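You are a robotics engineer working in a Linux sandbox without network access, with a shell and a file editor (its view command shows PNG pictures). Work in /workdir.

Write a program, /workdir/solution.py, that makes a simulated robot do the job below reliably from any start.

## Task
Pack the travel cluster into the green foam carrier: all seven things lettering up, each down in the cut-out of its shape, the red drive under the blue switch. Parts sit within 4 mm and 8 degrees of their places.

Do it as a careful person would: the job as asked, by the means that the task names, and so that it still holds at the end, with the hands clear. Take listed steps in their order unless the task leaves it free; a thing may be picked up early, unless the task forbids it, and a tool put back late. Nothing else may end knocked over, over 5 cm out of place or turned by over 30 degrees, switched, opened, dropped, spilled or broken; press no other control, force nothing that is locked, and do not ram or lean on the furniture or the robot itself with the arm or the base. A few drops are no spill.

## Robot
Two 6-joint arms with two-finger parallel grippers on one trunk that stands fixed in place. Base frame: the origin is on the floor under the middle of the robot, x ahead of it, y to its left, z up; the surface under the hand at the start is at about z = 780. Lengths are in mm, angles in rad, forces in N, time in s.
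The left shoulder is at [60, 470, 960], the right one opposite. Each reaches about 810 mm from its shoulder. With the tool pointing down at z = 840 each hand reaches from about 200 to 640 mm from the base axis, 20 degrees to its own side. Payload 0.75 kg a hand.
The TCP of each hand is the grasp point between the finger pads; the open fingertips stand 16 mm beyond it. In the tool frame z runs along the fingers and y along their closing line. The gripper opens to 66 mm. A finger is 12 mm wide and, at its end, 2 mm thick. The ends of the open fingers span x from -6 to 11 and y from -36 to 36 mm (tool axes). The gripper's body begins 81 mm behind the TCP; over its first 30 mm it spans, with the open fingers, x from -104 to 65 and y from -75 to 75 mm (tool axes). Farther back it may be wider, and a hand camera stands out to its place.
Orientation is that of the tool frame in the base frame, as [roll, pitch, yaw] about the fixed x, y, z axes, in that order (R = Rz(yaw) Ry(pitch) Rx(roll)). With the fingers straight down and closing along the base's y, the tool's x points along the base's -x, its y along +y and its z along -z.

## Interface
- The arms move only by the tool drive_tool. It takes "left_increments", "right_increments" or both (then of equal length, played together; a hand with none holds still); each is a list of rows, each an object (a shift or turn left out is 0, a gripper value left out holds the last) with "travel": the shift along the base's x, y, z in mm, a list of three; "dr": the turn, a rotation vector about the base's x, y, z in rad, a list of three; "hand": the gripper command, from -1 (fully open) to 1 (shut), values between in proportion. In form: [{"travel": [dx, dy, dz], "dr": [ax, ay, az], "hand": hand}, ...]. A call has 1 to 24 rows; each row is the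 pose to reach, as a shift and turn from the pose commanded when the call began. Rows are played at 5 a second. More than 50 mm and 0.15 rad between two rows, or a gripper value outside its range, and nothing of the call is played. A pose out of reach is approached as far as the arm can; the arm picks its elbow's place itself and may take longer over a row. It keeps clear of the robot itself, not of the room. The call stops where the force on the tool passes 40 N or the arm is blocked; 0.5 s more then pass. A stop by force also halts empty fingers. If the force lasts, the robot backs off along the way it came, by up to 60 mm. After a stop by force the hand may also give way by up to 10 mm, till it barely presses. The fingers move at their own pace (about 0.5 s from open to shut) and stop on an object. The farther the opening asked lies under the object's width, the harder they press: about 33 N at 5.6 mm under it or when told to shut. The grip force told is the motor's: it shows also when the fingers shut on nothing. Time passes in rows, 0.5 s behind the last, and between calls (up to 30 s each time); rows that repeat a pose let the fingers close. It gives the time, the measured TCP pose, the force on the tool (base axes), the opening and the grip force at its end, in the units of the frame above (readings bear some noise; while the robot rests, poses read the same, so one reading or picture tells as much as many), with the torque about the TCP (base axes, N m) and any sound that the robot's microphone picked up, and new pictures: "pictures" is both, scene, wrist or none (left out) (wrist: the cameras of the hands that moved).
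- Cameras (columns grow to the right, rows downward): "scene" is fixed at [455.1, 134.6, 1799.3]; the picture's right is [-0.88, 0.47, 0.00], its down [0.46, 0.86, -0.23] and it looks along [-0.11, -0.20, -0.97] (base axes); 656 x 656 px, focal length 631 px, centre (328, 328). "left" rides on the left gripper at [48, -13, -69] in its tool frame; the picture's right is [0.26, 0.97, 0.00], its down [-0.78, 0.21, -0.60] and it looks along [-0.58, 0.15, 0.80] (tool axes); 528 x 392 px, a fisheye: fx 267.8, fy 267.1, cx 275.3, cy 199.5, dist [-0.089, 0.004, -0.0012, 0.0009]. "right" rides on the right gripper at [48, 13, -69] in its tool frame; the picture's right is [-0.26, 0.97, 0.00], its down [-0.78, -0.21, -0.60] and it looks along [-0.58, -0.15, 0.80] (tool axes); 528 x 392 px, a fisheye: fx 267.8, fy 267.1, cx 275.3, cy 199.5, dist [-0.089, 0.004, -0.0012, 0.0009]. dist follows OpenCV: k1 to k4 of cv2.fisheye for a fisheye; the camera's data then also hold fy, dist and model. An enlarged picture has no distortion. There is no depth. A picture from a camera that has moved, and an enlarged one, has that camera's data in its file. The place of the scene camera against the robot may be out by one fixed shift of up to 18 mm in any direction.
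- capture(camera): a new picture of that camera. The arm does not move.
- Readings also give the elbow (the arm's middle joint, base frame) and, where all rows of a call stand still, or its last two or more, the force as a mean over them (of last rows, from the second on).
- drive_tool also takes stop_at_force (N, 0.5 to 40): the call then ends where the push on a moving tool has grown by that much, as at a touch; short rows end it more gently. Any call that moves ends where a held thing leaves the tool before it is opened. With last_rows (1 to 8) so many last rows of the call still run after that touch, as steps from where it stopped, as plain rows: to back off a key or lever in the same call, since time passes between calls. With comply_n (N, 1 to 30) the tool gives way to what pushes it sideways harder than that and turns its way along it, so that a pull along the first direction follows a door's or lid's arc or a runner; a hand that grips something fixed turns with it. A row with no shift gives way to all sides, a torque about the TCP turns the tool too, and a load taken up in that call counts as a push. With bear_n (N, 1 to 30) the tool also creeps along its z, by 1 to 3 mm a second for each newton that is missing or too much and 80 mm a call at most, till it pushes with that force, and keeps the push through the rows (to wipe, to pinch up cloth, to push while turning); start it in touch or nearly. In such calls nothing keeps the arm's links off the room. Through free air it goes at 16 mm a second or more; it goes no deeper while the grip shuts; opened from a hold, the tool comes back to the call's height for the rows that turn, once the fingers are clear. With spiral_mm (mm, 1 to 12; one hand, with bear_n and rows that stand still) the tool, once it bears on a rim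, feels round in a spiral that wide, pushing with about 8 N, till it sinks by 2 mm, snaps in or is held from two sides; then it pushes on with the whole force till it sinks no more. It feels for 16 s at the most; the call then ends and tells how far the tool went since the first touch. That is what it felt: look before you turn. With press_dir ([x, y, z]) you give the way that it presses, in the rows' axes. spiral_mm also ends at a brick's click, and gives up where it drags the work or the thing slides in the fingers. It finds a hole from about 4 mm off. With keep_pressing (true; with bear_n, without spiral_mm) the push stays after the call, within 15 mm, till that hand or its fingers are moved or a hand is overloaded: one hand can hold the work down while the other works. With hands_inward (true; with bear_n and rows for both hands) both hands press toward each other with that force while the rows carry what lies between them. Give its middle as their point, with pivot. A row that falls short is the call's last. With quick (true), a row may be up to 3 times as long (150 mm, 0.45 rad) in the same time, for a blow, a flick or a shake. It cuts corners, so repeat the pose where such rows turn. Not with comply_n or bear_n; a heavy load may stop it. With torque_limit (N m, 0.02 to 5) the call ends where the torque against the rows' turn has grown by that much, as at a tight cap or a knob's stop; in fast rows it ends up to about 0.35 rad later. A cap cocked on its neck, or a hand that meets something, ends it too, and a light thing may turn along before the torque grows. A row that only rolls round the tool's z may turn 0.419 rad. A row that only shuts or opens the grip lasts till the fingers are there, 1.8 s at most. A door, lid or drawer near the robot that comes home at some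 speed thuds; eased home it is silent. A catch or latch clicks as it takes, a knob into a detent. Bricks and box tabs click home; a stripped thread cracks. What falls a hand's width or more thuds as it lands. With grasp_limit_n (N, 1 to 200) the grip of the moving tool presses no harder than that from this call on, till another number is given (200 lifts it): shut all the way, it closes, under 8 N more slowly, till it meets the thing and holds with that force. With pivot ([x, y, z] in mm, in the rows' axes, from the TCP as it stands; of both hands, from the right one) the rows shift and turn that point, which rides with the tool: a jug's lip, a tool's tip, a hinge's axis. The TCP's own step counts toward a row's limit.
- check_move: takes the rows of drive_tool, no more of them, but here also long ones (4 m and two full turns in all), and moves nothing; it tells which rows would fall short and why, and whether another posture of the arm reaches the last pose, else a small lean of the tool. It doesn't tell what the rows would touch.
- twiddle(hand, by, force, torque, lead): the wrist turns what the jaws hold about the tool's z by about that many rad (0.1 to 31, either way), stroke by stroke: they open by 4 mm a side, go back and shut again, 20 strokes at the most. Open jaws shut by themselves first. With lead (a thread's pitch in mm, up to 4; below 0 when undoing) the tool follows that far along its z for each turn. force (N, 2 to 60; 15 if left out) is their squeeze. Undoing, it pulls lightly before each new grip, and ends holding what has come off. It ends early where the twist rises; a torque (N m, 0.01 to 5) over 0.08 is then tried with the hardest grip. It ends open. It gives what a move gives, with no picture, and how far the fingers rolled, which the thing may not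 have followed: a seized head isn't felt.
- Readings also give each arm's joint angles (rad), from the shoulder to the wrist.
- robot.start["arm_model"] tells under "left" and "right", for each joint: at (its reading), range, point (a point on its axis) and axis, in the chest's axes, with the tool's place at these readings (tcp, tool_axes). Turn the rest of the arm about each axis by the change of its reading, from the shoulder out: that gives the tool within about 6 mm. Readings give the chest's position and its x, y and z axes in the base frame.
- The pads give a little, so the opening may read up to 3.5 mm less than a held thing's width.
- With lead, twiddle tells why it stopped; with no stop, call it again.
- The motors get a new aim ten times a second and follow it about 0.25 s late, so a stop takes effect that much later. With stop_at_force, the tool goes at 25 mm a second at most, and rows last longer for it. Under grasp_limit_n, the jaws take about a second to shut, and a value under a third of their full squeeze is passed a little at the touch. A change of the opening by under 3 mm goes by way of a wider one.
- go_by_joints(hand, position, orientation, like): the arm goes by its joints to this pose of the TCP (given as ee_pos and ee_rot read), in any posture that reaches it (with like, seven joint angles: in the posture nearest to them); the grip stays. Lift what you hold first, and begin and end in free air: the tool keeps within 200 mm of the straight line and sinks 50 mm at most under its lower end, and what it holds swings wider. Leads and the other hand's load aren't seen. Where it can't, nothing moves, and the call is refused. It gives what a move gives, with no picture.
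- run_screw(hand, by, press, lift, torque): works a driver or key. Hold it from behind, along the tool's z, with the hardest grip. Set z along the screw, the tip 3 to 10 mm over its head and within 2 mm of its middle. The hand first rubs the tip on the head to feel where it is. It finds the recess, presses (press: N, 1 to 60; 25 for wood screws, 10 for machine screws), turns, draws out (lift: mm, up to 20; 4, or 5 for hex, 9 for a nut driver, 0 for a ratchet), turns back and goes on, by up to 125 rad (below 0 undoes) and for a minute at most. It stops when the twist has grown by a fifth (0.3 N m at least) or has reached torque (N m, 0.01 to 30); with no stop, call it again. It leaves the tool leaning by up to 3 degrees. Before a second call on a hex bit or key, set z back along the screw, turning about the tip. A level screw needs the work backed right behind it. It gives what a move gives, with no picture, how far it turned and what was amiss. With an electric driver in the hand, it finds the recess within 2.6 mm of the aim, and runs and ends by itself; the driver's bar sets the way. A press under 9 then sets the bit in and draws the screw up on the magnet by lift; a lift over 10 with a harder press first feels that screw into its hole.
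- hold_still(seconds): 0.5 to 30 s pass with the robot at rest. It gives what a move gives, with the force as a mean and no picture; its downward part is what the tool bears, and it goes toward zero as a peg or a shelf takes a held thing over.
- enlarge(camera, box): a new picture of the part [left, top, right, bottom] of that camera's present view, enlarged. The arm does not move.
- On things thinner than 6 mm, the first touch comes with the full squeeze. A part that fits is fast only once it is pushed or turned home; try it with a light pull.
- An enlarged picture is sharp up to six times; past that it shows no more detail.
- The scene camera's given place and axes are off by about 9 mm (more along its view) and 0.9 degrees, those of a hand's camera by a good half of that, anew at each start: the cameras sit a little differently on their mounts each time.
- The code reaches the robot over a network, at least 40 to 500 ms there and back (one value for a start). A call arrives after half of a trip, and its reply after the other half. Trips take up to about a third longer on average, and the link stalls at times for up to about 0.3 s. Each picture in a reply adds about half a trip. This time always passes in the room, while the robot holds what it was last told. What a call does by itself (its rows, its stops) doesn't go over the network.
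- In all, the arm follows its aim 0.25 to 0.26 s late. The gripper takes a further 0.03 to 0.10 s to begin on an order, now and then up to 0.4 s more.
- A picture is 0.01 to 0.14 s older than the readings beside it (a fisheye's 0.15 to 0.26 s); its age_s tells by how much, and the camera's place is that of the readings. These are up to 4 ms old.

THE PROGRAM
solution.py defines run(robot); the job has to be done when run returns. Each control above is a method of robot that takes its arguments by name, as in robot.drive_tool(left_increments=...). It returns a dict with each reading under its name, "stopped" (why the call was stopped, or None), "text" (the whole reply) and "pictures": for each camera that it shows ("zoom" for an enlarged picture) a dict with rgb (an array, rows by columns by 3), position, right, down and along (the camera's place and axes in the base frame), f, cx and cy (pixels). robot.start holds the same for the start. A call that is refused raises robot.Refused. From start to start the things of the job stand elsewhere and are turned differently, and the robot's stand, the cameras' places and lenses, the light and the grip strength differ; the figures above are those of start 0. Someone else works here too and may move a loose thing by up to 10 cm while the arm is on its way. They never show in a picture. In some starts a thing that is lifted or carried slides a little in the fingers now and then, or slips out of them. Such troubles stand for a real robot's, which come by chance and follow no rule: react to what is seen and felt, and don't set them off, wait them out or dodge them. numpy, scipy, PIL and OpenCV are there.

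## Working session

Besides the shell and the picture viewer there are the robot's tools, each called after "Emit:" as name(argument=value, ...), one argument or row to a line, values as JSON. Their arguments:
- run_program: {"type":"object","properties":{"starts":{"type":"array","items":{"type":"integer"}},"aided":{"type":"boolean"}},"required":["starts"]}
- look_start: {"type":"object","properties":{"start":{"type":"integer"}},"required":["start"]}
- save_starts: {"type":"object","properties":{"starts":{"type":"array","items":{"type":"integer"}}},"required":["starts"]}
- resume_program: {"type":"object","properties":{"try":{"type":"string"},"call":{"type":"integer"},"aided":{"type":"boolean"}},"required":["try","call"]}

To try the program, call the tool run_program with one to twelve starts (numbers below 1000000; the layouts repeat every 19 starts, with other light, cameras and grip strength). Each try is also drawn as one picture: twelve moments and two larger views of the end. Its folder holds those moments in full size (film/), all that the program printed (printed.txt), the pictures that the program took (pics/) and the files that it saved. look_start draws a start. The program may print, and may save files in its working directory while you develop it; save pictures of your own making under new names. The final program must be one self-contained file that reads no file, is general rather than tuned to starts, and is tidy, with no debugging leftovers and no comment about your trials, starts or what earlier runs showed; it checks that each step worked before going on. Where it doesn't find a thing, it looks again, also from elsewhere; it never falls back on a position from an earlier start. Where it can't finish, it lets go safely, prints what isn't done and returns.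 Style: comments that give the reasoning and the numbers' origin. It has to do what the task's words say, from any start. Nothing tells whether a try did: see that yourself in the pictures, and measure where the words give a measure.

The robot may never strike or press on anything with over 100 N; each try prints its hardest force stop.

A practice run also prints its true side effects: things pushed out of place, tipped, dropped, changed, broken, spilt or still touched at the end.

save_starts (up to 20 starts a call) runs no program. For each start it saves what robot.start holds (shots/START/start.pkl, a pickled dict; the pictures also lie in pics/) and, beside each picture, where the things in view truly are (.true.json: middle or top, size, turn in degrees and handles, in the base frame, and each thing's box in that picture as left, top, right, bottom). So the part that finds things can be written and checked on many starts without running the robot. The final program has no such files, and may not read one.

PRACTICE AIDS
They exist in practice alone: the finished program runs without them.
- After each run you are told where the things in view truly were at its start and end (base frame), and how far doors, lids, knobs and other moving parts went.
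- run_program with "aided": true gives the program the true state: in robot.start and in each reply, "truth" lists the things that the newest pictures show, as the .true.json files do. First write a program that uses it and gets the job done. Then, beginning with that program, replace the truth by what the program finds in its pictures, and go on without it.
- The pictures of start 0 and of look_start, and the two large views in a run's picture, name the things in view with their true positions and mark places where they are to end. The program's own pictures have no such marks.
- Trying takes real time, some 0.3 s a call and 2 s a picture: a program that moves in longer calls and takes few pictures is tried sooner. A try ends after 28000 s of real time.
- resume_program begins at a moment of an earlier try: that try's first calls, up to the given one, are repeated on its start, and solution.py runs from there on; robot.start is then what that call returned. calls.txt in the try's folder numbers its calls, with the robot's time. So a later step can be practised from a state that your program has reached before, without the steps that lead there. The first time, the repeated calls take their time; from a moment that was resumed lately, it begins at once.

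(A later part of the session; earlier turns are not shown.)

```bash
cd /workdir/dev; cat parts/70_job.py
```

```text
# ---------------------------------------------------------------- the job

GOOD = 0.62                              # right fits score 0.75 to 1, wrong ones seldom over 0.55
CLOSE = spread(1.5, 6.0, 1.2, 0.7)       # as near to a pose as the joints' slip lets a hand settle
INSET, HOOK_DEPTH, OVERRUN = 4.5, 5.0, -2.5


def bodies(pieces):
    return [apply(at, kind.hull) for kind, at in pieces]


class Job:
    def __init__(self, robot):
        self.robot, self.layout = robot, Layout()
        self.arms = [Arm(robot, side) for side in ("left", "right")]
        self.planner = Planner(self.arms, self.layout)
        self.scene_shift = np.zeros(3)     # the scene camera's true place less its given one
        self.sighted = []                  # loose pieces as a hand camera last saw them

    # ------------------------------------------------------------ looking

    def scene(self):
        for arm in self.arms:
            arm.park()
        picture = self.robot.capture(camera="scene")["pictures"]["scene"]
        return View(picture, shifted(camera_pose(picture), self.scene_shift))

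    def overlook(self, arm, point, height):
        """A hand camera's view of a point from a height, or from as near to it as the arm gets."""
        out = unit((point - arm.chain.shoulder) * [1, 1, 0])
        poses = [hand_pose(point + UP * height - back * out, np.arctan2(out[1], out[0]), lean * DEG)
                 for back in range(0, 400, 20) for lean in (15, 0)]
        arm.travel(max(poses, key=lambda m: min(arm.slack(m), 30)), FULL_OPENING)
        return arm.look(empty=True)

    def calibrate(self):
        """Find the carrier. Its level top then tells how the scene camera and each hand err."""
        seen = best_fit(find_carrier(self.scene(), None, 350, spread(7, 15, 0.7, 4)) for _ in range(3))
        if seen.quality < GOOD:
            views = (self.overlook(arm, np.array([x, 0, FOAM_TOP]), 200) for x in (400, 550) for arm in self.arms)
            seen = best_fit(find_carrier(view, None, 350, spread(15, 10, 3, 6)) for view in views)
        if seen.quality < GOOD:
            raise Trouble("the carrier is not to be seen")
        rough, places = level(*seen.pose[:2, 3], FOAM_TOP, yaw_of(seen.pose)), []
        for arm in self.arms:
            for along, height in ((0, 150), (-80, 110), (80, 110)):
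                near = find_carrier(self.overlook(arm, apply(rough, [along, 0, 0]), height), rough, 120, spread(15, 10, 3, 6))
                if near.quality > GOOD and near.count > 120:
                    places.append(arm.correct(near.pose, FOAM_TOP, yaw_of(rough))[:3, 3])
                    break
            arm.park()
        place = np.mean(places, 0) if places else rough[:3, 3]
        self.scene_shift = place - seen.pose[:3, 3]
        self.layout.carrier = level(*place, yaw_of(rough))

    def pieces_in(self, view, kind, middle, reach):
        """The loose things of a kind in a view, the surest first."""
        layout, found = self.layout, []
        view = view.without(bodies(layout.packed_pieces(layout.carrier)))
        for score, at in search_thing(view, kind, middle, reach)[:6]:
            doubt = spread(8, 2, 1, 8) if view.bend is None else spread(10, 8, 3, 12)
            if layout.on_carrier(at):     # it lies higher than the search took it to
                ray = view.pose[:3, 3] - at[:3, 3]
                at, doubt = shifted(at, ray * (CARRIER.height - 6) / ray[2]), spread(10, 8, 10, 12)
            seen = best_fit(fit_thing(view, kind, start, doubt) for start in nudged(at, 8, 0)[:3])
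            near_arm = min(norm((at[:3, 3] - arm.chain.shoulder)[:2]) for arm in self.arms) < 790
            on_table = at[0, 3] > 220 if layout.table is None else layout.overhang(at[None, :3, 3]) < 110
            if seen.quality > 0.5 and score + seen.share > 1.15 and near_arm and on_table:
                found.append((score + seen.share, Piece(kind, upright(kind, seen.pose))))
        return [piece for _, piece in sorted(found, key=lambda pair: -pair[0])]

    def missing(self):
        wanted = Counter(pocket.kind for pocket in POCKETS if pocket not in self.layout.packed)
        return wanted - Counter(piece.kind for piece in self.layout.loose)

    def add(self, pieces):
        for piece in pieces:
            if self.missing()[piece.kind] and not any(
                    other.kind is piece.kind and norm((other.pose - piece.pose)[:2, 3]) < 45 for other in self.layout.loose):
                self.layout.loose.append(piece)

    def survey(self):
        """Where everything lies now; anything may have been moved since the last look."""
        layout, view = self.layout, self.scene()
        seen = find_carrier(view.without(bodies(layout.packed_pieces(layout.carrier))), layout.carrier, 250, spread(7, 4, 0.7, 4))
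        if seen.quality > GOOD:
            layout.carrier = level(*seen.pose[:2, 3], FOAM_TOP, yaw_of(seen.pose))
            for pocket in [pocket for pocket in layout.packed if pocket is not DRIVE_POCKET]:
                top = apply(seen.pose @ pocket.floor, footprint(pocket.kind) * 0.7 + UP * pocket.kind.height)
                found, visible = view.from_above(view.shows(pocket.kind.colour), top[None])
                if found.sum() < 0.2 * visible.sum():
                    layout.packed.remove(pocket)
        layout.loose = []
        for kind in self.missing():
            for piece in self.pieces_in(view, kind, np.array([450, 0]), 620):
                # A hand camera's sight is the better one, where both tell of the same place.
                self.add([other for other in self.sighted if other.kind is kind
                          and norm((other.pose - piece.pose)[:2, 3]) < 35] or [piece])
        self.add(self.sighted)
        for (x, y), arm in itertools.product([(320, 420), (520, 400), (320, 130), (520, 130)], self.arms):
            if self.missing():
                point = np.array([x, y * np.sign(arm.chain.shoulder[1]), TABLE])
                close = self.overlook(arm, point, 210)
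                found = [piece for kind in self.missing() for piece in self.pieces_in(close, kind, point, 260)]
                self.sighted += found
                self.add(found)
                arm.park()
        if layout.table is None:
            layout.note_start()
        points = grid((500, 0), 600, 4, TABLE + 8)
        other, _ = view.without(bodies(layout.pieces()), 7).from_above(1 - view.shows("wood"), points)
        other = cv2.morphologyEx(np.uint8(other > 0.6), cv2.MORPH_OPEN, np.ones((3, 3)))    # less the grain
        points = points[::2, ::2][other[::2, ::2] > 0]
        # Toward the robot and to the sides the table ends soon; what shows there is the floor.
        beyond = layout.overhang(points[:, None])
        layout.clutter = points[(beyond < -10) | ((layout.overhang(points[:, None] - [130, 0, 0]) < 0) & (points[:, 0] > 450))]

    def forget(self, piece):
        self.sighted = [other for other in self.sighted
                        if other.kind is not piece.kind or norm((other.pose - piece.pose)[:2, 3]) > 45]

    def see_piece(self, arm, kind, at, close):
        view, layout = arm.look(empty=True), self.layout
        on_carrier = layout.on_carrier(at)
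        if on_carrier:
            seen = best_fit(fit_thing(view, kind, start, spread(7, 8, 10, 10), self.rim_height(kind))
                            for start in nudged(at, 9, 12))
        else:
            doubt = spread(5, 5, 3, 5) if close else spread(11, 9, 3, 12)
            seen = best_fit(fit_thing(view, kind, start, doubt) for start in nudged(at, 8, 0)[:3])
        if seen.quality > 0.8:
            found = [upright(kind, seen.pose)]
        else:
            found = [piece.pose for piece in self.pieces_in(view, kind, at[:3, 3], 140)]
            found += [upright(kind, seen.pose)] if seen.quality > GOOD else []
        if not found:
            raise Trouble(f"the {kind.name} is no longer where it was")
        found = like(kind, min(found, key=lambda m: norm((m - at)[:2, 3])), at)
        if norm((found - at)[:2, 3]) > 22 or abs(wrap(yaw_of(found) - yaw_of(at))) > 15 * DEG:
            self.sighted.append(Piece(kind, found))
            raise Trouble(f"the {kind.name} lies elsewhere than was planned for")
        return found

    @staticmethod
    def rim_height(kind):
        return FOAM_TOP + (DRIVE_POCKET.rim[2, 3] if kind is DRIVE else 0)

    def see_carrier(self, arm, view, close, others=()):
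        """Renew the carrier's pose, and what is known of the arm's errors, if the view tells them."""
        layout = self.layout
        view = view.without(bodies(layout.packed_pieces(layout.carrier) + list(others)))
        if close:
            seen = best_fit(fit_carrier(view, layout.carrier, spread(by, 3, 1, 1.5)) for by in (3, 7))
        else:
            seen = find_carrier(view, layout.carrier, 130, spread(10, 8, 3, 5))
        good = seen.quality > GOOD and tilt_of(seen.pose) < 8 * DEG
        if good:
            layout.carrier = arm.correct(seen.pose, FOAM_TOP)
        elif not close:
            raise Trouble("the carrier is no longer where it was")
        return layout.carrier

    def see_load(self, arm, view, sunk_to=-np.inf):
        """Renew the held thing's pose in the fingers, where it may have slid. Tells if it was seen."""
        if arm.opening < arm.load.width - 5:     # the pads give up to 3.5 mm
            raise Trouble(f"the {arm.load.name} has slipped out")
        seen = best_fit(fit_thing(view, arm.load, start, spread(3.5, 4, 5, 4), sunk_to)
                        for start in nudged(arm.pose @ arm.held, 8, 12))
        if seen.quality > GOOD:
            arm.held = inverse(arm.pose) @ seen.pose
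        return seen.quality > GOOD

    def watch(self, arm, close=True, sunk_to=-np.inf):
        """Look at the held thing and the carrier in one picture; gives the thing in the carrier's frame."""
        view = arm.look()
        self.see_load(arm, view, sunk_to)
        self.see_carrier(arm, view, close, [Piece(arm.load, arm.pose @ arm.held)])
        return inverse(self.layout.carrier) @ arm.pose @ arm.held

    def check_seat(self, arm, pocket):
        """Count a thing as packed only if it is seen down in its cut-out."""
        layout, kind, view = self.layout, pocket.kind, arm.look()
        if pocket in layout.packed:
            layout.packed.remove(pocket)
        seat = layout.carrier @ pocket.floor
        seen = best_fit(fit_thing(view, kind, start, spread(4, 7, 7, 4), self.rim_height(kind))
                        for start in nudged(raised(seat, 2), 8, 12))
        if seen.quality < 0.45:
            raise Trouble(f"the {kind.name} is not to be seen in its cut-out")
        in_tool = inverse(arm.pose) @ seen.pose
        seat = self.see_carrier(arm, view, True, [Piece(kind, seen.pose)]) @ pocket.floor
        off = inverse(seat) @ arm.pose @ in_tool
        # With one edge on the rim, the middle stands half the cut-out's depth too high.
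        if apply(off, footprint(kind))[:, 2].max() > 8 or norm(off[:2, 3]) > 5:
            self.sighted.append(Piece(kind, upright(kind, seat @ off)))
            raise Trouble(f"the {kind.name} is not down in its cut-out")
        layout.packed.append(pocket)

    # ------------------------------------------------------------ moving things

    def take_hold(self, grip, at, see, lowest=TABLE + 1):
        """Shut the fingers on something; see(at, close) gives its pose from a new picture."""
        arm = grip.arm

        def tool():
            return raised(at @ grip.tool, max(0, lowest - apply(at @ grip.tool, hand_points(grip.opening))[:, 2].min()))

        arm.travel(backed(tool(), 75), grip.opening)
        at = see(at, False)
        arm.go(backed(tool(), 26), step=15)
        at = see(at, True)
        arm.settle(backed(tool(), 26), spread(2.5, 7, 2, 2), 2)
        arm.go(tool(), step=8)
        if arm.miss(tool())[2] < -2.5:
            arm.go(tool(), step=4, touching=True)
        if arm.miss(tool())[2] < -4.5 or norm(arm.miss(tool())[:2]) > 8:
            raise Trouble("a finger has met something on its way down")
        in_tool = inverse(arm.pose) @ at
        arm.grip(0)
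        if arm.opening < grip.width - 5:
            raise Trouble("the fingers have shut on nothing")
        return in_tool

    def take(self, piece, grip):
        arm, kind, lowest = grip.arm, piece.kind, TABLE + 1
        self.forget(piece)
        if self.layout.on_carrier(piece.pose):
            lowest = self.rim_height(kind) + 1
            grip = grip._replace(opening=min(grip.opening, kind.width + 10))
        return self.take_hold(grip, piece.pose, lambda at, close: self.see_piece(arm, kind, at, close), lowest)

    def lift(self, piece, grip):
        arm = grip.arm
        arm.held, arm.load = self.take(piece, grip), piece.kind
        arm.go(raised(arm.pose, 22), step=10)
        if not self.see_load(arm, arm.look()) or abs(arm.opening - piece.kind.width) > 5:
            raise Trouble(f"the {piece.kind.name} doesn't sit well in the fingers")

    def set_down(self, arm, spots):
        """Set the held thing down on the first of these spots that the hand gets to with ease."""
        kind, layout = arm.load, self.layout
        poses = (spots[:, None] @ kind.like_turns).reshape(-1, 4, 4)
        tools = poses @ inverse(arm.held)
        costs = reach_cost(arm, tools) + np.repeat(np.arange(len(spots)), len(kind.like_turns)) / 100
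        costs += np.abs(arm.chain.solve(tools)[:, 5] - arm.angles[5]) / 3
        some = np.argsort(costs)[:200]
        costs = costs[some] + self.planner.hand_room_cost(tools[some], kind.width + 12, layout.pieces())
        spot = poses[some[costs.argmin()]]
        arm.travel(raised(spot @ inverse(arm.held), 25))
        self.see_load(arm, arm.look())
        arm.settle(raised(spot @ inverse(arm.held), 25), spread(4, 8, 2, 4), 2)
        arm.go(raised(spot @ inverse(arm.held), -4), step=8, touching=True)
        self.sighted.append(Piece(kind, spot))
        arm.let_go(12)

    def way_in(self, arm, pocket, tried):
        """The turn in the cut-out and the corner to lead with that suit the arm and the neighbours."""
        kind, layout, ways = pocket.kind, self.layout, []
        for rim, corner in itertools.product(pocket.rim @ kind.like_turns, low_corners(kind)):
            tools = layout.carrier @ rim @ np.array([hooked(kind, corner, *stage) for stage in (
                (INSET, -55, 1), (OVERRUN, HOOK_DEPTH, 1), (0, 10, 0))]) @ inverse(arm.held)
            points = apply(tools, hand_points(kind.width))
            cost = (room_cost(points, [piece for piece in layout.packed_pieces(layout.carrier) if piece.kind is not DRIVE]).max()
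                    + room_cost(points[:, -len(BODY):] - UP * 8, [carrier_piece(layout.carrier)]).max()
                    + max(35 - arm.slack(tools).min(), 0) / 3 + NEVER * (arm.slack(tools).min() < 3)
                    + abs(arm.chain.solve(tools[0])[5] - arm.angles[5]) / 2
                    + tilt_of(tools[1] @ np.diag([1, -1, -1, 1])) / (15 * DEG) + 3 * tried.count(tuple(corner)))
            ways.append((cost, rim, corner))
        cost, rim, corner = min(ways, key=lambda way: way[0])
        if cost >= NEVER:
            raise Trouble(f"the {arm.side} arm does not get to the cut-out of the {kind.name}")
        tried.append(tuple(corner))
        return rim, corner

    def insert(self, arm, pocket, rim, corner):
        """Hook a corner in, slide it to the walls and lower the rest. Tells if all edges are in."""
        kind, height = pocket.kind, self.rim_height(pocket.kind)
        half = kind.size[:2] / 2

        def tool(inset, depth, share=1.0):
            return self.layout.carrier @ rim @ hooked(kind, corner, inset, depth, share) @ inverse(arm.held)

        arm.travel(tool(INSET, height - FOAM_TOP - 42))
        self.watch(arm, close=False)
        arm.go(tool(INSET, -9), step=12)
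        self.watch(arm)
        arm.settle(tool(INSET, -9), CLOSE, 3)
        arm.go(tool(INSET, HOOK_DEPTH), step=5, touching=True)
        for _ in range(4):
            low = apply(inverse(rim) @ self.watch(arm, sunk_to=height), np.r_[corner * half, 0])
            gap = (half + CLEARANCE - corner * low[:2])[corner != 0]
            if -low[2] > 2.5 and gap.max() < 2 + HOOK_DEPTH * hook_tilts(kind)[1] / 2:
                break
            if -low[2] < 2.5:     # it is still over the rim, or on it
                arm.go(tool(INSET, 0), tool(INSET, HOOK_DEPTH), step=4, touching=True)
            arm.go(tool(OVERRUN, HOOK_DEPTH), step=3, touching=True)
        # The drive goes in less far, as the fingers have to follow it into the narrow notch.
        depth = 7 if kind is DRIVE else 11
        arm.go(tool(-2, depth, 0.67), tool(-1.5, depth, 0.33), tool(-1, depth, 0), step=4, touching=True)
        for _ in range(2):
            under = apply(inverse(rim) @ self.watch(arm, sunk_to=height), footprint(kind))[:, 2]
            if under.max() < -1 and under.mean() < -3:
                return True
            arm.go(tool(-1, depth, 0), step=3, touching=True)
        return False

    def pack(self, arm, pocket):
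        tried = []
        while not self.insert(arm, pocket, *self.way_in(arm, pocket, tried)):
            arm.go(raised(arm.pose, 20), step=8)
            if len(tried) == 3:
                raise Trouble(f"the {pocket.kind.name} does not go into its cut-out")
        arm.let_go(6 if pocket is DRIVE_POCKET else 10)
        self.check_seat(arm, pocket)

    def drag(self, piece, grip, goal):
        """Slide a loose piece, or the carrier, along the table."""
        arm, layout = grip.arm, self.layout
        planned = piece.pose if piece else layout.carrier

        def see(_, close):
            if norm((self.see_carrier(arm, arm.look(empty=True), close) - planned)[:2, 3]) > 25:
                raise Trouble("the carrier lies elsewhere than was planned for")
            return layout.carrier

        held = self.take(piece, grip) if piece else self.take_hold(grip, planned, see)
        # The way was planned among things as the scene camera saw them, so it is kept as a shift.
        begin, step = arm.pose @ held, difference(goal, planned)
        way = [pose(about(2, step[5] * share) @ begin[:3, :3], begin[:3, 3] + step[:3] * share * [1, 1, 0])
               for share in np.linspace(0, 1, 7)[1:]]
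        arm.go(*[at @ inverse(held) for at in way if arm.slack(at @ inverse(held)) > 0], step=9, touching=True)
        if not piece:
            layout.carrier = level(*(arm.pose @ held)[:2, 3], FOAM_TOP, yaw_of(arm.pose @ held))
        arm.let_go(FULL_OPENING if piece else 10)
        if not piece and grip.name[0] in layout.packed:
            self.check_seat(arm, grip.name[0])

    def recover(self, arm):
        """After a trouble: set down what is still held, and get the hand clear."""
        for _ in range(3):
            try:
                if arm.load and arm.opening > arm.load.width - 5:
                    spots = self.planner.spots(arm.load, self.layout.pieces())
                    self.set_down(arm, spots[np.argsort(norm(spots[:, :2, 3] - arm.pose[:2, 3]))])
                elif arm.load or arm.pose[2, 3] < TRAVEL_HEIGHT:
                    arm.let_go(8)
                return arm.park()
            except (Trouble, self.robot.Refused) as trouble:
                print("while clearing the hand:", trouble)

    def attempt(self, step):
        arm = step.grip.arm
        try:
            if isinstance(step, Drag):
                self.drag(*step)
            else:
                self.lift(step.piece, step.grip)
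                self.layout.loose = [piece for piece in self.layout.loose if piece is not step.piece]
                if step.pocket:
                    self.pack(arm, step.pocket)
                else:
                    self.planner.set_downs[step.piece.kind] += 1
                    self.set_down(arm, step.spot[None])
            arm.park()
        except (Trouble, self.robot.Refused) as trouble:
            print(trouble)
            self.planner.setbacks[step.grip.name] += 1
            self.recover(arm)

    def work(self):
        """One step after each survey, so that every plan starts from what is really there."""
        layout, idle, returns = self.layout, 0, 0
        self.calibrate()
        for _ in range(45):     # a plain job takes 8 to 14 steps
            self.survey()
            step = self.planner.next_step() if layout.loose else None
            if step is None and (len(layout.packed) == len(POCKETS) or idle == 2):
                if layout.astray(layout.carrier) < 0.8 or returns == 4:
                    return
                step, returns = self.planner.way_home(), returns + 1
                if step is None:
                    return
            if step is None:
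                idle, self.sighted = idle + 1, []
            else:
                self.attempt(step)


def run(robot):
    job = Job(robot)
    try:
        job.work()
    except (Trouble, robot.Refused) as trouble:
        print(trouble)
        for arm in job.arms:
            job.recover(arm)
    left = [pocket.kind.name for pocket in POCKETS if pocket not in job.layout.packed]
    print("Not packed: " + ", ".join(left) if left else "All seven things are packed.")
```

View /workdir/runs/016_start6/film.png

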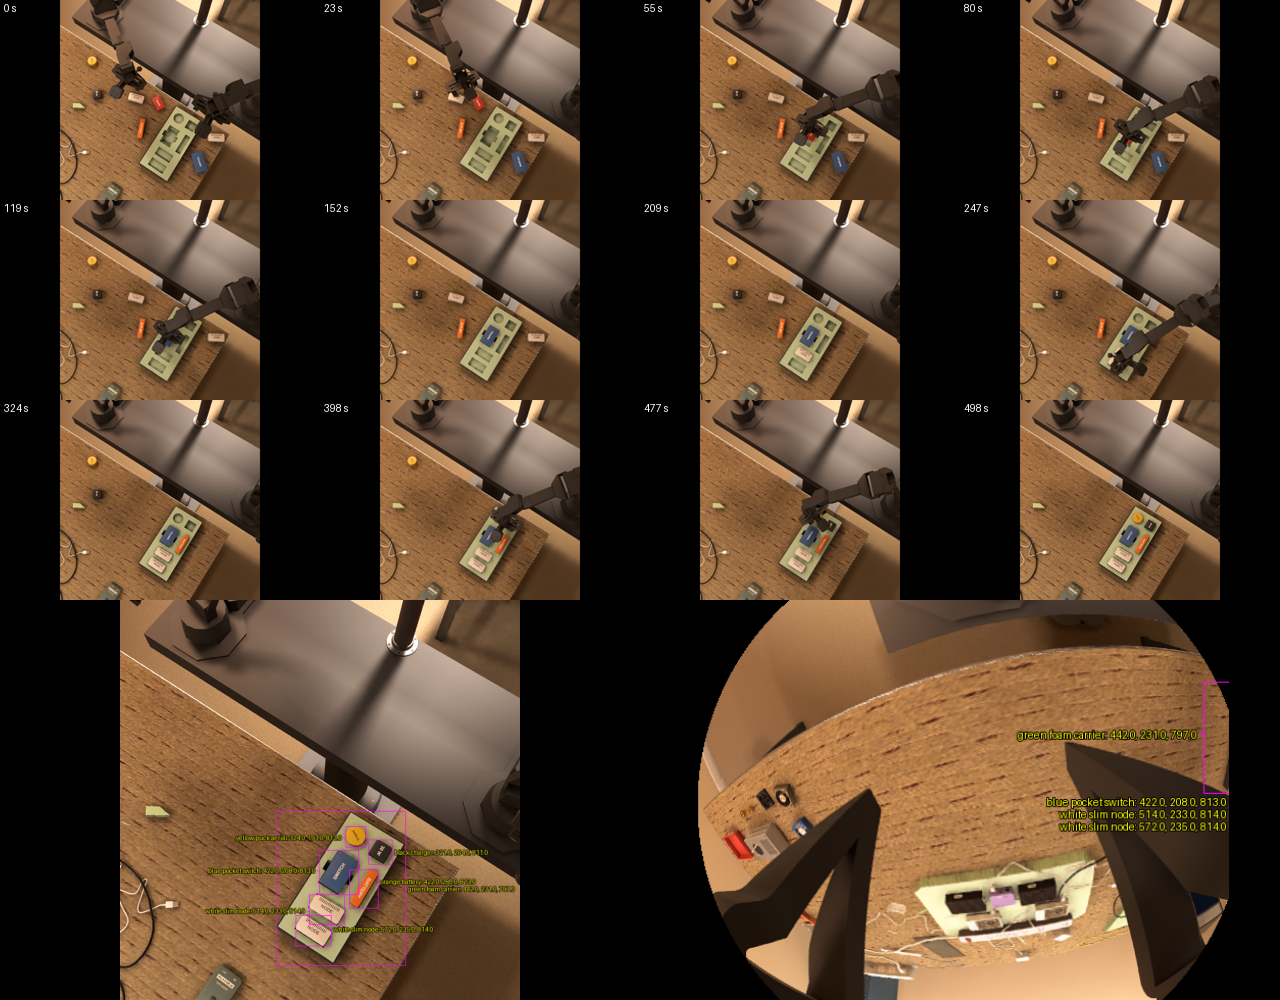

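```bash
cd /workdir; grep -E "^==|^!!|  --|   rel|survey" runs/016_start6/log.txt | cut -c1-200 | tail -75; cat runs/016_start6/printed.txt | tail -30; cat shots/6/pics/*scene*.true.json | head -c 2500
```

```text
   rel [ 3.3  3.   3.1 11.1 -6.   0.3] gap [5.  4.8] depth 4.8 held [ 3.5 -0.   8.3] err [-4.9 -1.8  7.7] -2.3
   rel [ 0.7 -0.4  3.1 10.7 -4.9  0.6] gap [2.5 1.1] depth 4.0 held [2. 0. 9.] err [-5.  -1.8  7.7] -2.1
   rel [-0.4 -0.6  4.3 10.5 -8.5  0.1] gap [1.5 1.3] depth 5.0 held [ 3.6 -0.   8.4] err [-5.  -1.9  7.7] -2.2
   rel [ 1.9 -1.  -4.7  0.3  2.   0.2] gap [3.2 0.1] depth 3.5 held [ 3.2 -0.   8.4] err [-5.1 -0.8  7.8] 0.8
  -- inserted True
  survey carrier [435.2 235.9] -177.8 [('switch', 436.0, 398.0, 779.0, 49), ('node', 347.0, -44.0, 780.0, 108), ('node', 288.0, 405.0, 780.0, 122), ('battery', 461.0, 70.0, 780.0, 26), ('charger', 445
== pack blue switch from [436.  397.7 778.8] left lean -0 t=114
  -- insert corner [-1 -1]
   rel [-5.8 11.2 42.8  8.  -4.5  0.5] gap [-4.  12.6] depth -35.2 held [ 5.6 -0.1  4.8] err [-5.3 -1.6  7.7] -3.0
   rel [ 3.7  3.8 16.4  8.7 -4.8  0.6] gap [5.5 5.1] depth -8.2 held [ 5.6 -0.1  5.2] err [-5.1 -1.7  7.7] -2.0
   rel [ 2.8  2.4  2.3  7.5 -4.9  0.1] gap [4.3 4. ] depth 5.4 held [ 5.6 -0.   5. ] err [-5.1 -1.7  7.7] -2.1
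   rel [-1.  -1.   3.1  8.3 -5.   0.1] gap [0.6 0.7] depth 5.0 held [5.5 0.  4.9] err [-5.1 -1.7  7.7] -2.6
   rel [ 2.  -1.6  0.6  0.7 -0.4 -1.2] gap [2.7 0.6] depth 0.0 held [5.6 0.  4.9] err [-5.2 -1.   7.8] -0.2
   rel [ 2.5 -1.5  0.1 -0.2 -0.8 -1.1] gap [3.2 0.6] depth 0.5 held [5.7 0.  4.9] err [-5.2 -1.   7.8] 0.8
  -- inserted False
  -- insert corner [-1  1]
   rel [ 4.  -3.6 47.6 -8.5 -3.6 -0.3] gap [5.6 5.1] depth -40.5 held [ 5.6 -0.   4.9] err [-5.9 -0.6  7.8] 2.0
   rel [ 2.9 -1.2 17.4 -7.7 -4.6  0.3] gap [4.2 3.2] depth -9.9 held [ 5.7 -0.   5. ] err [-5.8 -0.7  7.8] 1.9
   rel [ 3.  -2.3  2.4 -8.  -5.1  0.3] gap [4.5 4.3] depth 5.7 held [ 5.7 -0.   5.1] err [-5.6 -0.7  7.8] 1.9
   rel [-0.9  1.7  4.8 -8.4 -5.4  0.4] gap [0.5 0.5] depth 3.7 held [ 5.6 -0.1  5.1] err [-5.6 -0.5  7.8] 1.6
   rel [ -0.9   1.2 -10.9  -0.2  -1.1   0. ] gap [0.3 0. ] depth 11.9 held [5.6 0.  5. ] err [-5.1 -1.   7.8] 0.7
  -- inserted True
  survey carrier [434.8 236. ] -177.8 [('node', 347.0, -44.0, 780.0, 108), ('battery', 461.0, 70.0, 780.0, 26), ('charger', 445.0, -223.0, 780.0, 35), ('aerial', 312.0, -363.0, 780.0, 4), ('node', 298
== pack white node from [297.7 413.2 779.5] left lean -0 t=213
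  -- insert corner [-1 -1]
   rel [ 9.6 11.  36.2 13.9 -6.6 -0.8] gap [11.1 13.9] depth -27.1 held [ 5.5 -0.2  5.6] err [-4.4 -0.9  7.8] 0.6
   rel [ 2.9  1.6 18.3 11.8 -5.1 -0.2] gap [4.3 3.7] depth -10.8 held [ 5.4 -0.2  5.4] err [-4.5 -0.9  7.8] 0.4
   rel [ 2.3  2.8  3.2 11.6 -5.5  0.8] gap [4.1 4.3] depth 4.5 held [ 5.4 -0.1  5.3] err [-4.5 -0.8  7.8] -0.5
   rel [-1.5 -1.8  4.  13.5 -6.8 -1.1] gap [-0.1  1.2] depth 5.0 held [ 5.7 -0.2  5.4] err [-4.5 -0.9  7.8] 0.3
   rel [-1.1 -0.6 -9.5  0.3  0.9  0.9] gap [ 0.4 -0. ] depth 8.9 held [ 5.4 -0.1  5.5] err [-5.3 -0.9  7.8] 0.4
  -- inserted True
  survey carrier [435.8 235.5] -177.9 [('node', 347.0, -44.0, 780.0, 108), ('battery', 461.0, 70.0, 780.0, 26), ('charger', 445.0, -223.0, 780.0, 35), ('aerial', 312.0, -363.0, 780.0, 4)] clutter 15 p
== pack white node from [347.4 -44.2 779.9] left lean -10 t=275
  -- insert corner [-1  1]
   rel [  5.6   5.3  53.7 -10.7  -2.3  -0.5] gap [ 7.1 -3.9] depth -48.6 held [ 4.8 -0.3  4.6] err [-6.4 -0.8  7.8] 0.1
   rel [  4.4  -1.2  11.7 -12.4  -7.4   0.2] gap [6.1 3.5] depth -2.5 held [ 4.9 -0.2  5.4] err [-6.3 -1.2  7.7] -0.9
   rel [  4.9  -3.2   5.4 -11.1  -5.5   0.1] gap [6.4 5.2] depth 2.1 held [ 4.9 -0.4  5.3] err [-6.3 -1.   7.8] -0.2
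   rel [ -0.1   1.8   5.2 -12.3  -6.4   0.4] gap [1.4 0.6] depth 3.3 held [ 4.9 -0.2  5.5] err [-6.3 -1.1  7.7] 0.1
   rel [-0.6  1.2 -8.   1.  -1.2 -0.2] gap [ 0.7 -0.2] depth 8.5 held [ 4.9 -0.2  5.6] err [-6.1 -0.5  7.8] 3.7
  -- inserted True
  survey carrier [435.9 235.5] -177.9 [('battery', 461.0, 70.0, 780.0, 26), ('charger', 445.0, -223.0, 780.0, 35), ('aerial', 312.0, -363.0, 780.0, 4)] clutter 15 packed 4
== pack orange battery from [461.3  69.8 779.6] left lean -10 t=347
  -- insert corner [ 1 -1]
   rel [-16.4   6.8  48.2  15.4   4.    1.6] gap [17.5 10.3] depth -41.9 held [ 5.2 -0.   3.5] err [-4.7 -1.9  7.7] -4.9
   rel [-1.9  5.4 18.  16.1  4.5  0.4] gap [3.4 8. ] depth -10.9 held [5.2 0.  3.5] err [-4.6 -1.8  7.7] -4.8
   rel [-3.3  1.8  1.8 16.1  5.2  0.2] gap [4.8 4.3] depth 5.9 held [ 5.2 -0.   3.7] err [-4.4 -1.8  7.7] -4.5
   rel [ 0.6 -1.   1.  16.4  6.1  0.6] gap [0.9 1.9] depth 7.3 held [ 5.3 -0.   3.8] err [-4.4 -1.8  7.7] -4.3
   rel [  0.5  -1.7 -11.2  -1.    3.1  -0.6] gap [ 0.9 -1.1] depth 13.5 held [5.5 0.1 4.3] err [-5.1 -0.9  7.7] -1.1
  -- inserted True
  survey carrier [436.7 235. ] -178.0 [('charger', 445.0, -223.0, 780.0, 35), ('aerial', 312.0, -363.0, 780.0, 4)] clutter 15 packed 5
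== relay black charger from [ 445.2 -222.7  780. ] to [322. -16.] right lean -0 t=425
  survey carrier [436.6 235. ] -178.0 [('charger', 322.0, -16.0, 780.0, 23), ('aerial', 312.0, -363.0, 780.0, 2)] clutter 15 packed 5
== pack black charger from [322. -16. 780.] left lean -0 t=460
  -- insert corner [-1 -1]
   rel [-10.5   5.   56.    9.1  -8.3  -0.2] gap [-8.9  6.8] depth -49.4 held [ 3.9 -0.2  6.1] err [-5.  -1.7  7.7] -2.7
   rel [  4.7   4.4  19.3  10.2 -10.9   0.5] gap [6.8 6.1] depth -11.3 held [3.6 0.2 6.5] err [-4.7 -1.8  7.7] -3.0
   rel [ 11.   -0.1   3.4   5.9 -22.1  -1.2] gap [13.8  2. ] depth 7.1 held [ 1.9 -0.2  9.1] err [-4.5 -1.9  7.7] -3.1
   rel [-11.1  -7.3   9.7  11.8 -14.1  -2.4] gap [-9.6 -4.2] depth 0.0 held [9.5 0.6 4.2] err [-3.9 -1.7  7.7] -2.2
   rel [-1.9 -0.9  1.9 12.2  2.1  1.8] gap [-0.1  0. ] depth 2.0 held [ 5.9 -0.1  4.9] err [-3.8 -1.4  7.7] -1.1
   rel [-1.4 -0.   1.6 11.2 -6.6  2.1] gap [1. 1.] depth 5.2 held [ 4.1 -0.2  5.6] err [-4.1 -1.7  7.7] -2.6
   rel [  1.5  -1.2  -6.2  -0.1 -13.5  -0. ] gap [3.3 0. ] depth 11.3 held [9.5 0.1 3.8] err [-4.5 -0.9  7.7] -0.2
  -- inserted True
  survey carrier [436.7 235. ] -178.0 [('aerial', 312.0, -363.0, 780.0, 4)] clutter 15 packed 6
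== relay yellow aerial from [ 312.4 -362.7  779.9] to [306. -32.] right lean -0 t=543
  survey carrier [436.6 234.9] -178.0 [('aerial', 306.0, -32.0, 780.0, 23)] clutter 15 packed 6
== pack yellow aerial from [306. -32. 780.] left lean -0 t=575
  -- insert corner [ 0 -1]
   rel [-9.9  9.8 52.5 18.1  0.   1.3] gap [26.2 12.3] depth -44.7 held [ 5.3 -0.1  6.1] err [-4.  -1.2  7.7] -0.3
   rel [-0.1  2.1 20.2 17.5 -0.   0.4] gap [26.2  4.5] depth -12.7 held [5.2 0.  6. ] err [-3.9 -1.2  7.7] -0.7
   rel [ 1.2  3.5  1.8 18.5 -0.8  1.5] gap [26.2  6. ] depth 6.1 held [ 5.4 -0.3  6.1] err [-3.5 -1.5  7.7] -1.1
   rel [ 0.1 -0.3  2.  19.9 -0.6  1. ] gap [26.2  2.4] depth 6.5 held [ 6.5 -1.4  4.8] err [-3.1 -1.7  7.7] -2.0
   rel [-2.7 -1.7 -9.8 -6.2  0.9 -0.5] gap [26.2 -0.3] depth 7.1 held [5.7 1.2 3.7] err [-2.8 -1.5  7.7] -1.2
  -- inserted True
  survey carrier [437.2 234.1] -177.6 [] clutter 15 packed 7
!! All seven things are packed.
All seven things are packed.
{"time_s": 0.0, "things": [{"name": "green foam carrier", "centre": [440.0, 234.0, 797.0], "size": [342.0, 162.0, 34.0], "yaw": -179.0, "tilt": 0, "foot_top_z": [780.0, 814.0], "box": [257, 346, 461, 599]}, {"name": "red pocket drive", "centre": [308.0, 65.0, 788.0], "size": [72.0, 44.0, 16.0], "yaw": -118.0, "tilt": 0, "foot_top_z": [780.0, 796.0], "box": [301, 314, 345, 365]}, {"name": "blue pocket switch", "centre": [443.0, 395.0, 791.0], "size": [94.0, 56.0, 23.0], "yaw": -131.0, "tilt": 0, "foot_top_z": [780.0, 803.0], "box": [428, 495, 484, 568]}, {"name": "white slim node", "centre": [294.0, 404.0, 791.0], "size": [80.0, 38.0, 22.0], "yaw": 122.0, "tilt": 0, "foot_top_z": [780.0, 802.0], "box": [485, 438, 540, 467]}, {"name": "white slim node", "centre": [350.0, -45.0, 791.0], "size": [80.0, 38.0, 22.0], "yaw":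 108.0, "tilt": 0, "foot_top_z": [780.0, 802.0], "box": [223, 304, 277, 341]}, {"name": "orange battery", "centre": [466.0, 69.0, 792.0], "size": [97.0, 24.0, 24.0], "yaw": 25.0, "tilt": 0, "foot_top_z": [780.0, 804.0], "box": [253, 389, 280, 455]}, {"name": "black charger", "centre": [447.0, -223.0, 794.0], "size": [44.0, 44.0, 28.0], "yaw": 35.0, "tilt": 0, "foot_top_z": [780.0, 808.0], "box": [106, 293, 139, 325]}, {"name": "yellow puck aerial", "centre": [313.0, -362.0, 791.0], "size": [50.0, 50.0, 23.0], "yaw": 43.0, "tilt": 0, "foot_top_z": [780.0, 803.0], "box": [90, 185, 123, 218]}, {"name": "foam wedge", "centre": [556.0, -263.0, 789.0], "size": [66.0, 37.0, 18.0], "yaw": -90.0, "tilt": 0, "foot_top_z": [780.0, 798.0], "box": [41, 338, 84, 356]}, {"name": "router lead usb plug", "centre": [715.0, -90.0, 784.0], "size": [16.0, 8.0, 36.0], "yaw": 37.0, "tilt": 90, "foot_top_z": [780.0, 788.0], "box": [71, 494, 96, 505]}]}
```

```bash
cd /workdir; awk '/== pack black/,/== relay yellow/' runs/016_start6/log.txt | cut -c1-200 | head -70
```

```text
== pack black charger from [322. -16. 780.] left lean -0 t=460
    go left [325.9 -14.4 889. ] miss [ 2.7 -4.9 10.4 -2.6 -0.8  0.2] open 59.9 
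      #68 W black charger at [330.5 -25.4 776.2] yaw 21.6 tilt 2.1 moved [  4.3 -11.9  -3.8   0.   -2.1  -0.9] q 0.93 126 n2
    go left [333.5 -24.2 836.2] miss [ 0.8 -1.   9.7 -0.9 -0.5 -0.2] open 59.9 
      #69 W black charger at [329.4 -25.  775.9] yaw 21.5 tilt 1.0 moved [ 0.   0.7 -0.3  0.7 -0.6 -0.1] q 0.90 132 n1
    go left [333.1 -23.9 835.9] miss [ 0.6  2.1 -0.7 -0.  -0.  -0.2] open 59.9 
    go left [333.1 -23.9 809.9] miss [ 1.2 -0.9 -1.9 -0.  -0.1  0.3] open 59.9 
    go left [331.8 -22.8 832.7] miss [-0.3  0.2  3.  -0.4 -0.4  0.1] open 43.0 
      #70 W black charger at [329.  -22.6 794.9] yaw 22.3 tilt 3.2 moved [ 0.7  2.5  1.1  1.9 -2.1  1. ] q 0.88 98 n1
  -- insert corner [-1 -1]
    go left [315.8 263.8 898.2] miss [ 0.1  0.5 -7.5  0.5 -1.1  0.4] open 43.0 
      #71 W black charger at [316.7 268.4 871.9] yaw -0.5 tilt 11.8 moved [-1.  -0.8  0.8 -0.8  1.7 -1.5] q 0.96 108 n1
      #71 W carrier at [446.5 227.4 813.7] yaw -179.6 tilt 0.9 moved [-9.6  7.9 -0.3 -0.2 -0.9 -1.6] q 0.99 180 n1
   rel [-10.5   5.   56.    9.1  -8.3  -0.2] gap [-8.9  6.8] depth -49.4 held [ 3.9 -0.2  6.1] err [-5.  -1.7  7.7] -2.7
    go left [328.1 260.1 864.6] miss [-0.8 -0.2 -3.   0.2 -0.2  0.3] open 43.0 
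      #72 W black charger at [331.8 266.2 833.5] yaw -0.4 tilt 14.6 moved [ 0.4  0.4 -0.4  0.  -0.2  0.4] q 0.88 99 n1
      #72 W carrier at [447.  224.7 813.7] yaw 180.0 tilt 0.4 moved [ 1.   2.5 -0.3  0.1 -0.3 -0.4] q 1.00 180 n1
   rel [  4.7   4.4  19.3  10.2 -10.9   0.5] gap [6.8 6.1] depth -11.3 held [3.6 0.2 6.5] err [-4.7 -1.8  7.7] -3.0
    go left [327.3 258.1 864.9] miss [-0.3 -1.2  0.   0.1  0.2 -0.5] open 43.0 
    go left [327.3 258.1 850.9] miss [-0.6  0.6 -1.5  0.  -0.1  0.1] open 43.0 T
      #73 W black charger at [338.1 261.5 817.4] yaw -2.7 tilt 22.7 moved [  7.3  -2.7  -1.9  -4.6 -11.7   0.2] q 0.69 90 n11
      #73 W carrier at [446.9 224.1 813.7] yaw 179.7 tilt 0.2 moved [ 0.4  0.7 -0.3  0.1 -0.2 -0.2] q 0.98 175 n1
   rel [ 11.   -0.1   3.4   5.9 -22.1  -1.2] gap [13.8  2. ] depth 7.1 held [ 1.9 -0.2  9.1] err [-4.5 -1.9  7.7] -3.1
    go left [319.9 250.4 852.8] miss [ 0.7  0.1  0.  -0.1 -0.4  0.1] open 43.0 T
      #74 W black charger at [317.  256.3 822.8] yaw -3.8 tilt 17.9 moved [-4.4  0.8  6.6  0.6 -4.  -1.7] q 0.85 83 n11
      #74 W carrier at [448.  226.4 812.9] yaw 179.9 tilt 0.6 moved [-1.  -2.2 -1.1  0.5 -0.2  0.2] q 0.86 152 n2
   rel [-11.1  -7.3   9.7  11.8 -14.1  -2.4] gap [-9.6 -4.2] depth 0.0 held [9.5 0.6 4.2] err [-3.9 -1.7  7.7] -2.2
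    go left [335.7 260.4 846.9] miss [ 1.   1.7 -0.9 -0.  -0.1  0.2] open 43.0 T
    go left [328.7 253.5 846.9] miss [-4.4 -5.5  0.7 -0.3 -0.1 -0.6] open 43.0 T
      #75 W black charger at [325.9 265.4 814.8] yaw 2.0 tilt 12.0 moved [-2.7  0.  -1.1  1.2 12.4 -0.1] q 0.88 98 n1
      #75 W carrier at [447.8 229.2 813.4] yaw 180.0 tilt 0.3 moved [ 0.3 -2.5 -0.6  0.3  0.2  0. ] q 0.84 162 n2
   rel [-1.9 -0.9  1.9 12.2  2.1  1.8] gap [-0.1  0. ] depth 2.0 held [ 5.9 -0.1  4.9] err [-3.8 -1.4  7.7] -1.1
    go left [330.7 263.2 849.4] miss [-0.4  1.8 -1.7  0.2 -0.1  0.1] open 43.0 T
    go left [323.7 256.2 849.4] miss [-2.9  0.6 -1.2  0.   0.4  0.1] open 43.0 T
      #76 W black charger at [326.1 262.2 817.1] yaw 1.0 tilt 13.4 moved [-0.3  0.5 -0.7  1.3  4.3  1.3] q 0.88 98 n1
      #76 W carrier at [447.3 224.4 815.1] yaw 179.6 tilt 0.5 moved [ 0.5  5.   1.1 -0.5 -0.  -0.3] q 0.98 122 n1
   rel [-1.4 -0.   1.6 11.2 -6.6  2.1] gap [1. 1.] depth 5.2 held [ 4.1 -0.2  5.6] err [-4.1 -1.7  7.7] -2.6
    go left [329.4 260.  836.6] miss [ 1.7 -4.4  0.8 -0.4 -0.6  0.1] open 43.0 T
      #77 W black charger at [326.  263.7 805.3] yaw -0.7 tilt 14.4 moved [  1.8   0.1   2.7  -0.6 -14.9  -0.1] q 0.85 76 n11
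      #77 W carrier at [444.  226.5 813.6] yaw 179.3 tilt 1.0 moved [ 3.3 -2.4 -0.4  0.2  0.9 -0.3] q 0.93 173 n1
   rel [  1.5  -1.2  -6.2  -0.1 -13.5  -0. ] gap [3.3 0. ] depth 11.3 held [9.5 0.1 3.8] err [-4.5 -0.9  7.7] -0.2
  -- inserted True
    go left [330.  260.9 884.4] miss [ 0.9  1.6 -0.6  0.1 -0.4 -0. ] open 53.1 
      #78 W black charger at [323.7 266.1 798.7] yaw -179.5 tilt 2.1 moved [ 0.3 -1.1 -4.3 -1.9 -0.8  1.2] q 0.98 124 n1
      #78 W carrier at [444.9 230.  813.9] yaw -180.0 tilt 0.4 moved [-1.3 -3.4 -0.1 -0.3  0.3  0.7] q 1.00 195 n1
    go left [ 224.3  517.1 1116. ] miss [-2.1  3.2 -3.5  0.9  0.  -0.5] open 66.1 
      #79 S carrier at [436.7 235.  814.6] yaw -178.0 tilt 0.5 moved [ 7.9 -5.4  0.6  0.2  0.4  2. ] q 0.94 315 n1
      #79 S yellow aerial at [ 312.4 -362.7  779.9] yaw 3.7 tilt 0.0 moved [-0.1 -0.2 -0.1  0.  -0.   3.7] q 0.95 127 n1
  survey carrier [436.7 235. ] -178.0 [('aerial', 312.0, -363.0, 780.0, 4)] clutter 15 packed 6
== relay yellow aerial from [ 312.4 -362.7  779.9] to [306. -32.] right lean -0 t=543
```

```bash
cd /workdir; cat dev/til.py; python3 dev/til.py 3 1.2 runs/016_start6/dbg/0{69,72,73,74,75,77}.png
```

```text
import sys, cv2, numpy as np
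# usage: til.py cols scale files...
cols=int(sys.argv[1]); sc=float(sys.argv[2]); ims=[]
for f in sys.argv[3:]:
    im=cv2.imread(f); im=cv2.resize(im,None,fx=sc,fy=sc,interpolation=cv2.INTER_CUBIC if sc>1 else cv2.INTER_AREA)
    cv2.putText(im,f.split('/')[-1][:-4],(4,14),0,0.5,(255,255,255),1); ims.append(im)
h=max(i.shape[0] for i in ims); w=max(i.shape[1] for i in ims)
ims=[np.pad(i,((0,h-i.shape[0]),(0,w-i.shape[1]),(0,0))) for i in ims]
while len(ims)%cols: ims.append(ims[0]*0)
cv2.imwrite('/tmp/a.png',np.vstack([np.hstack(ims[i:i+cols]) for i in range(0,len(ims),cols)]))
```

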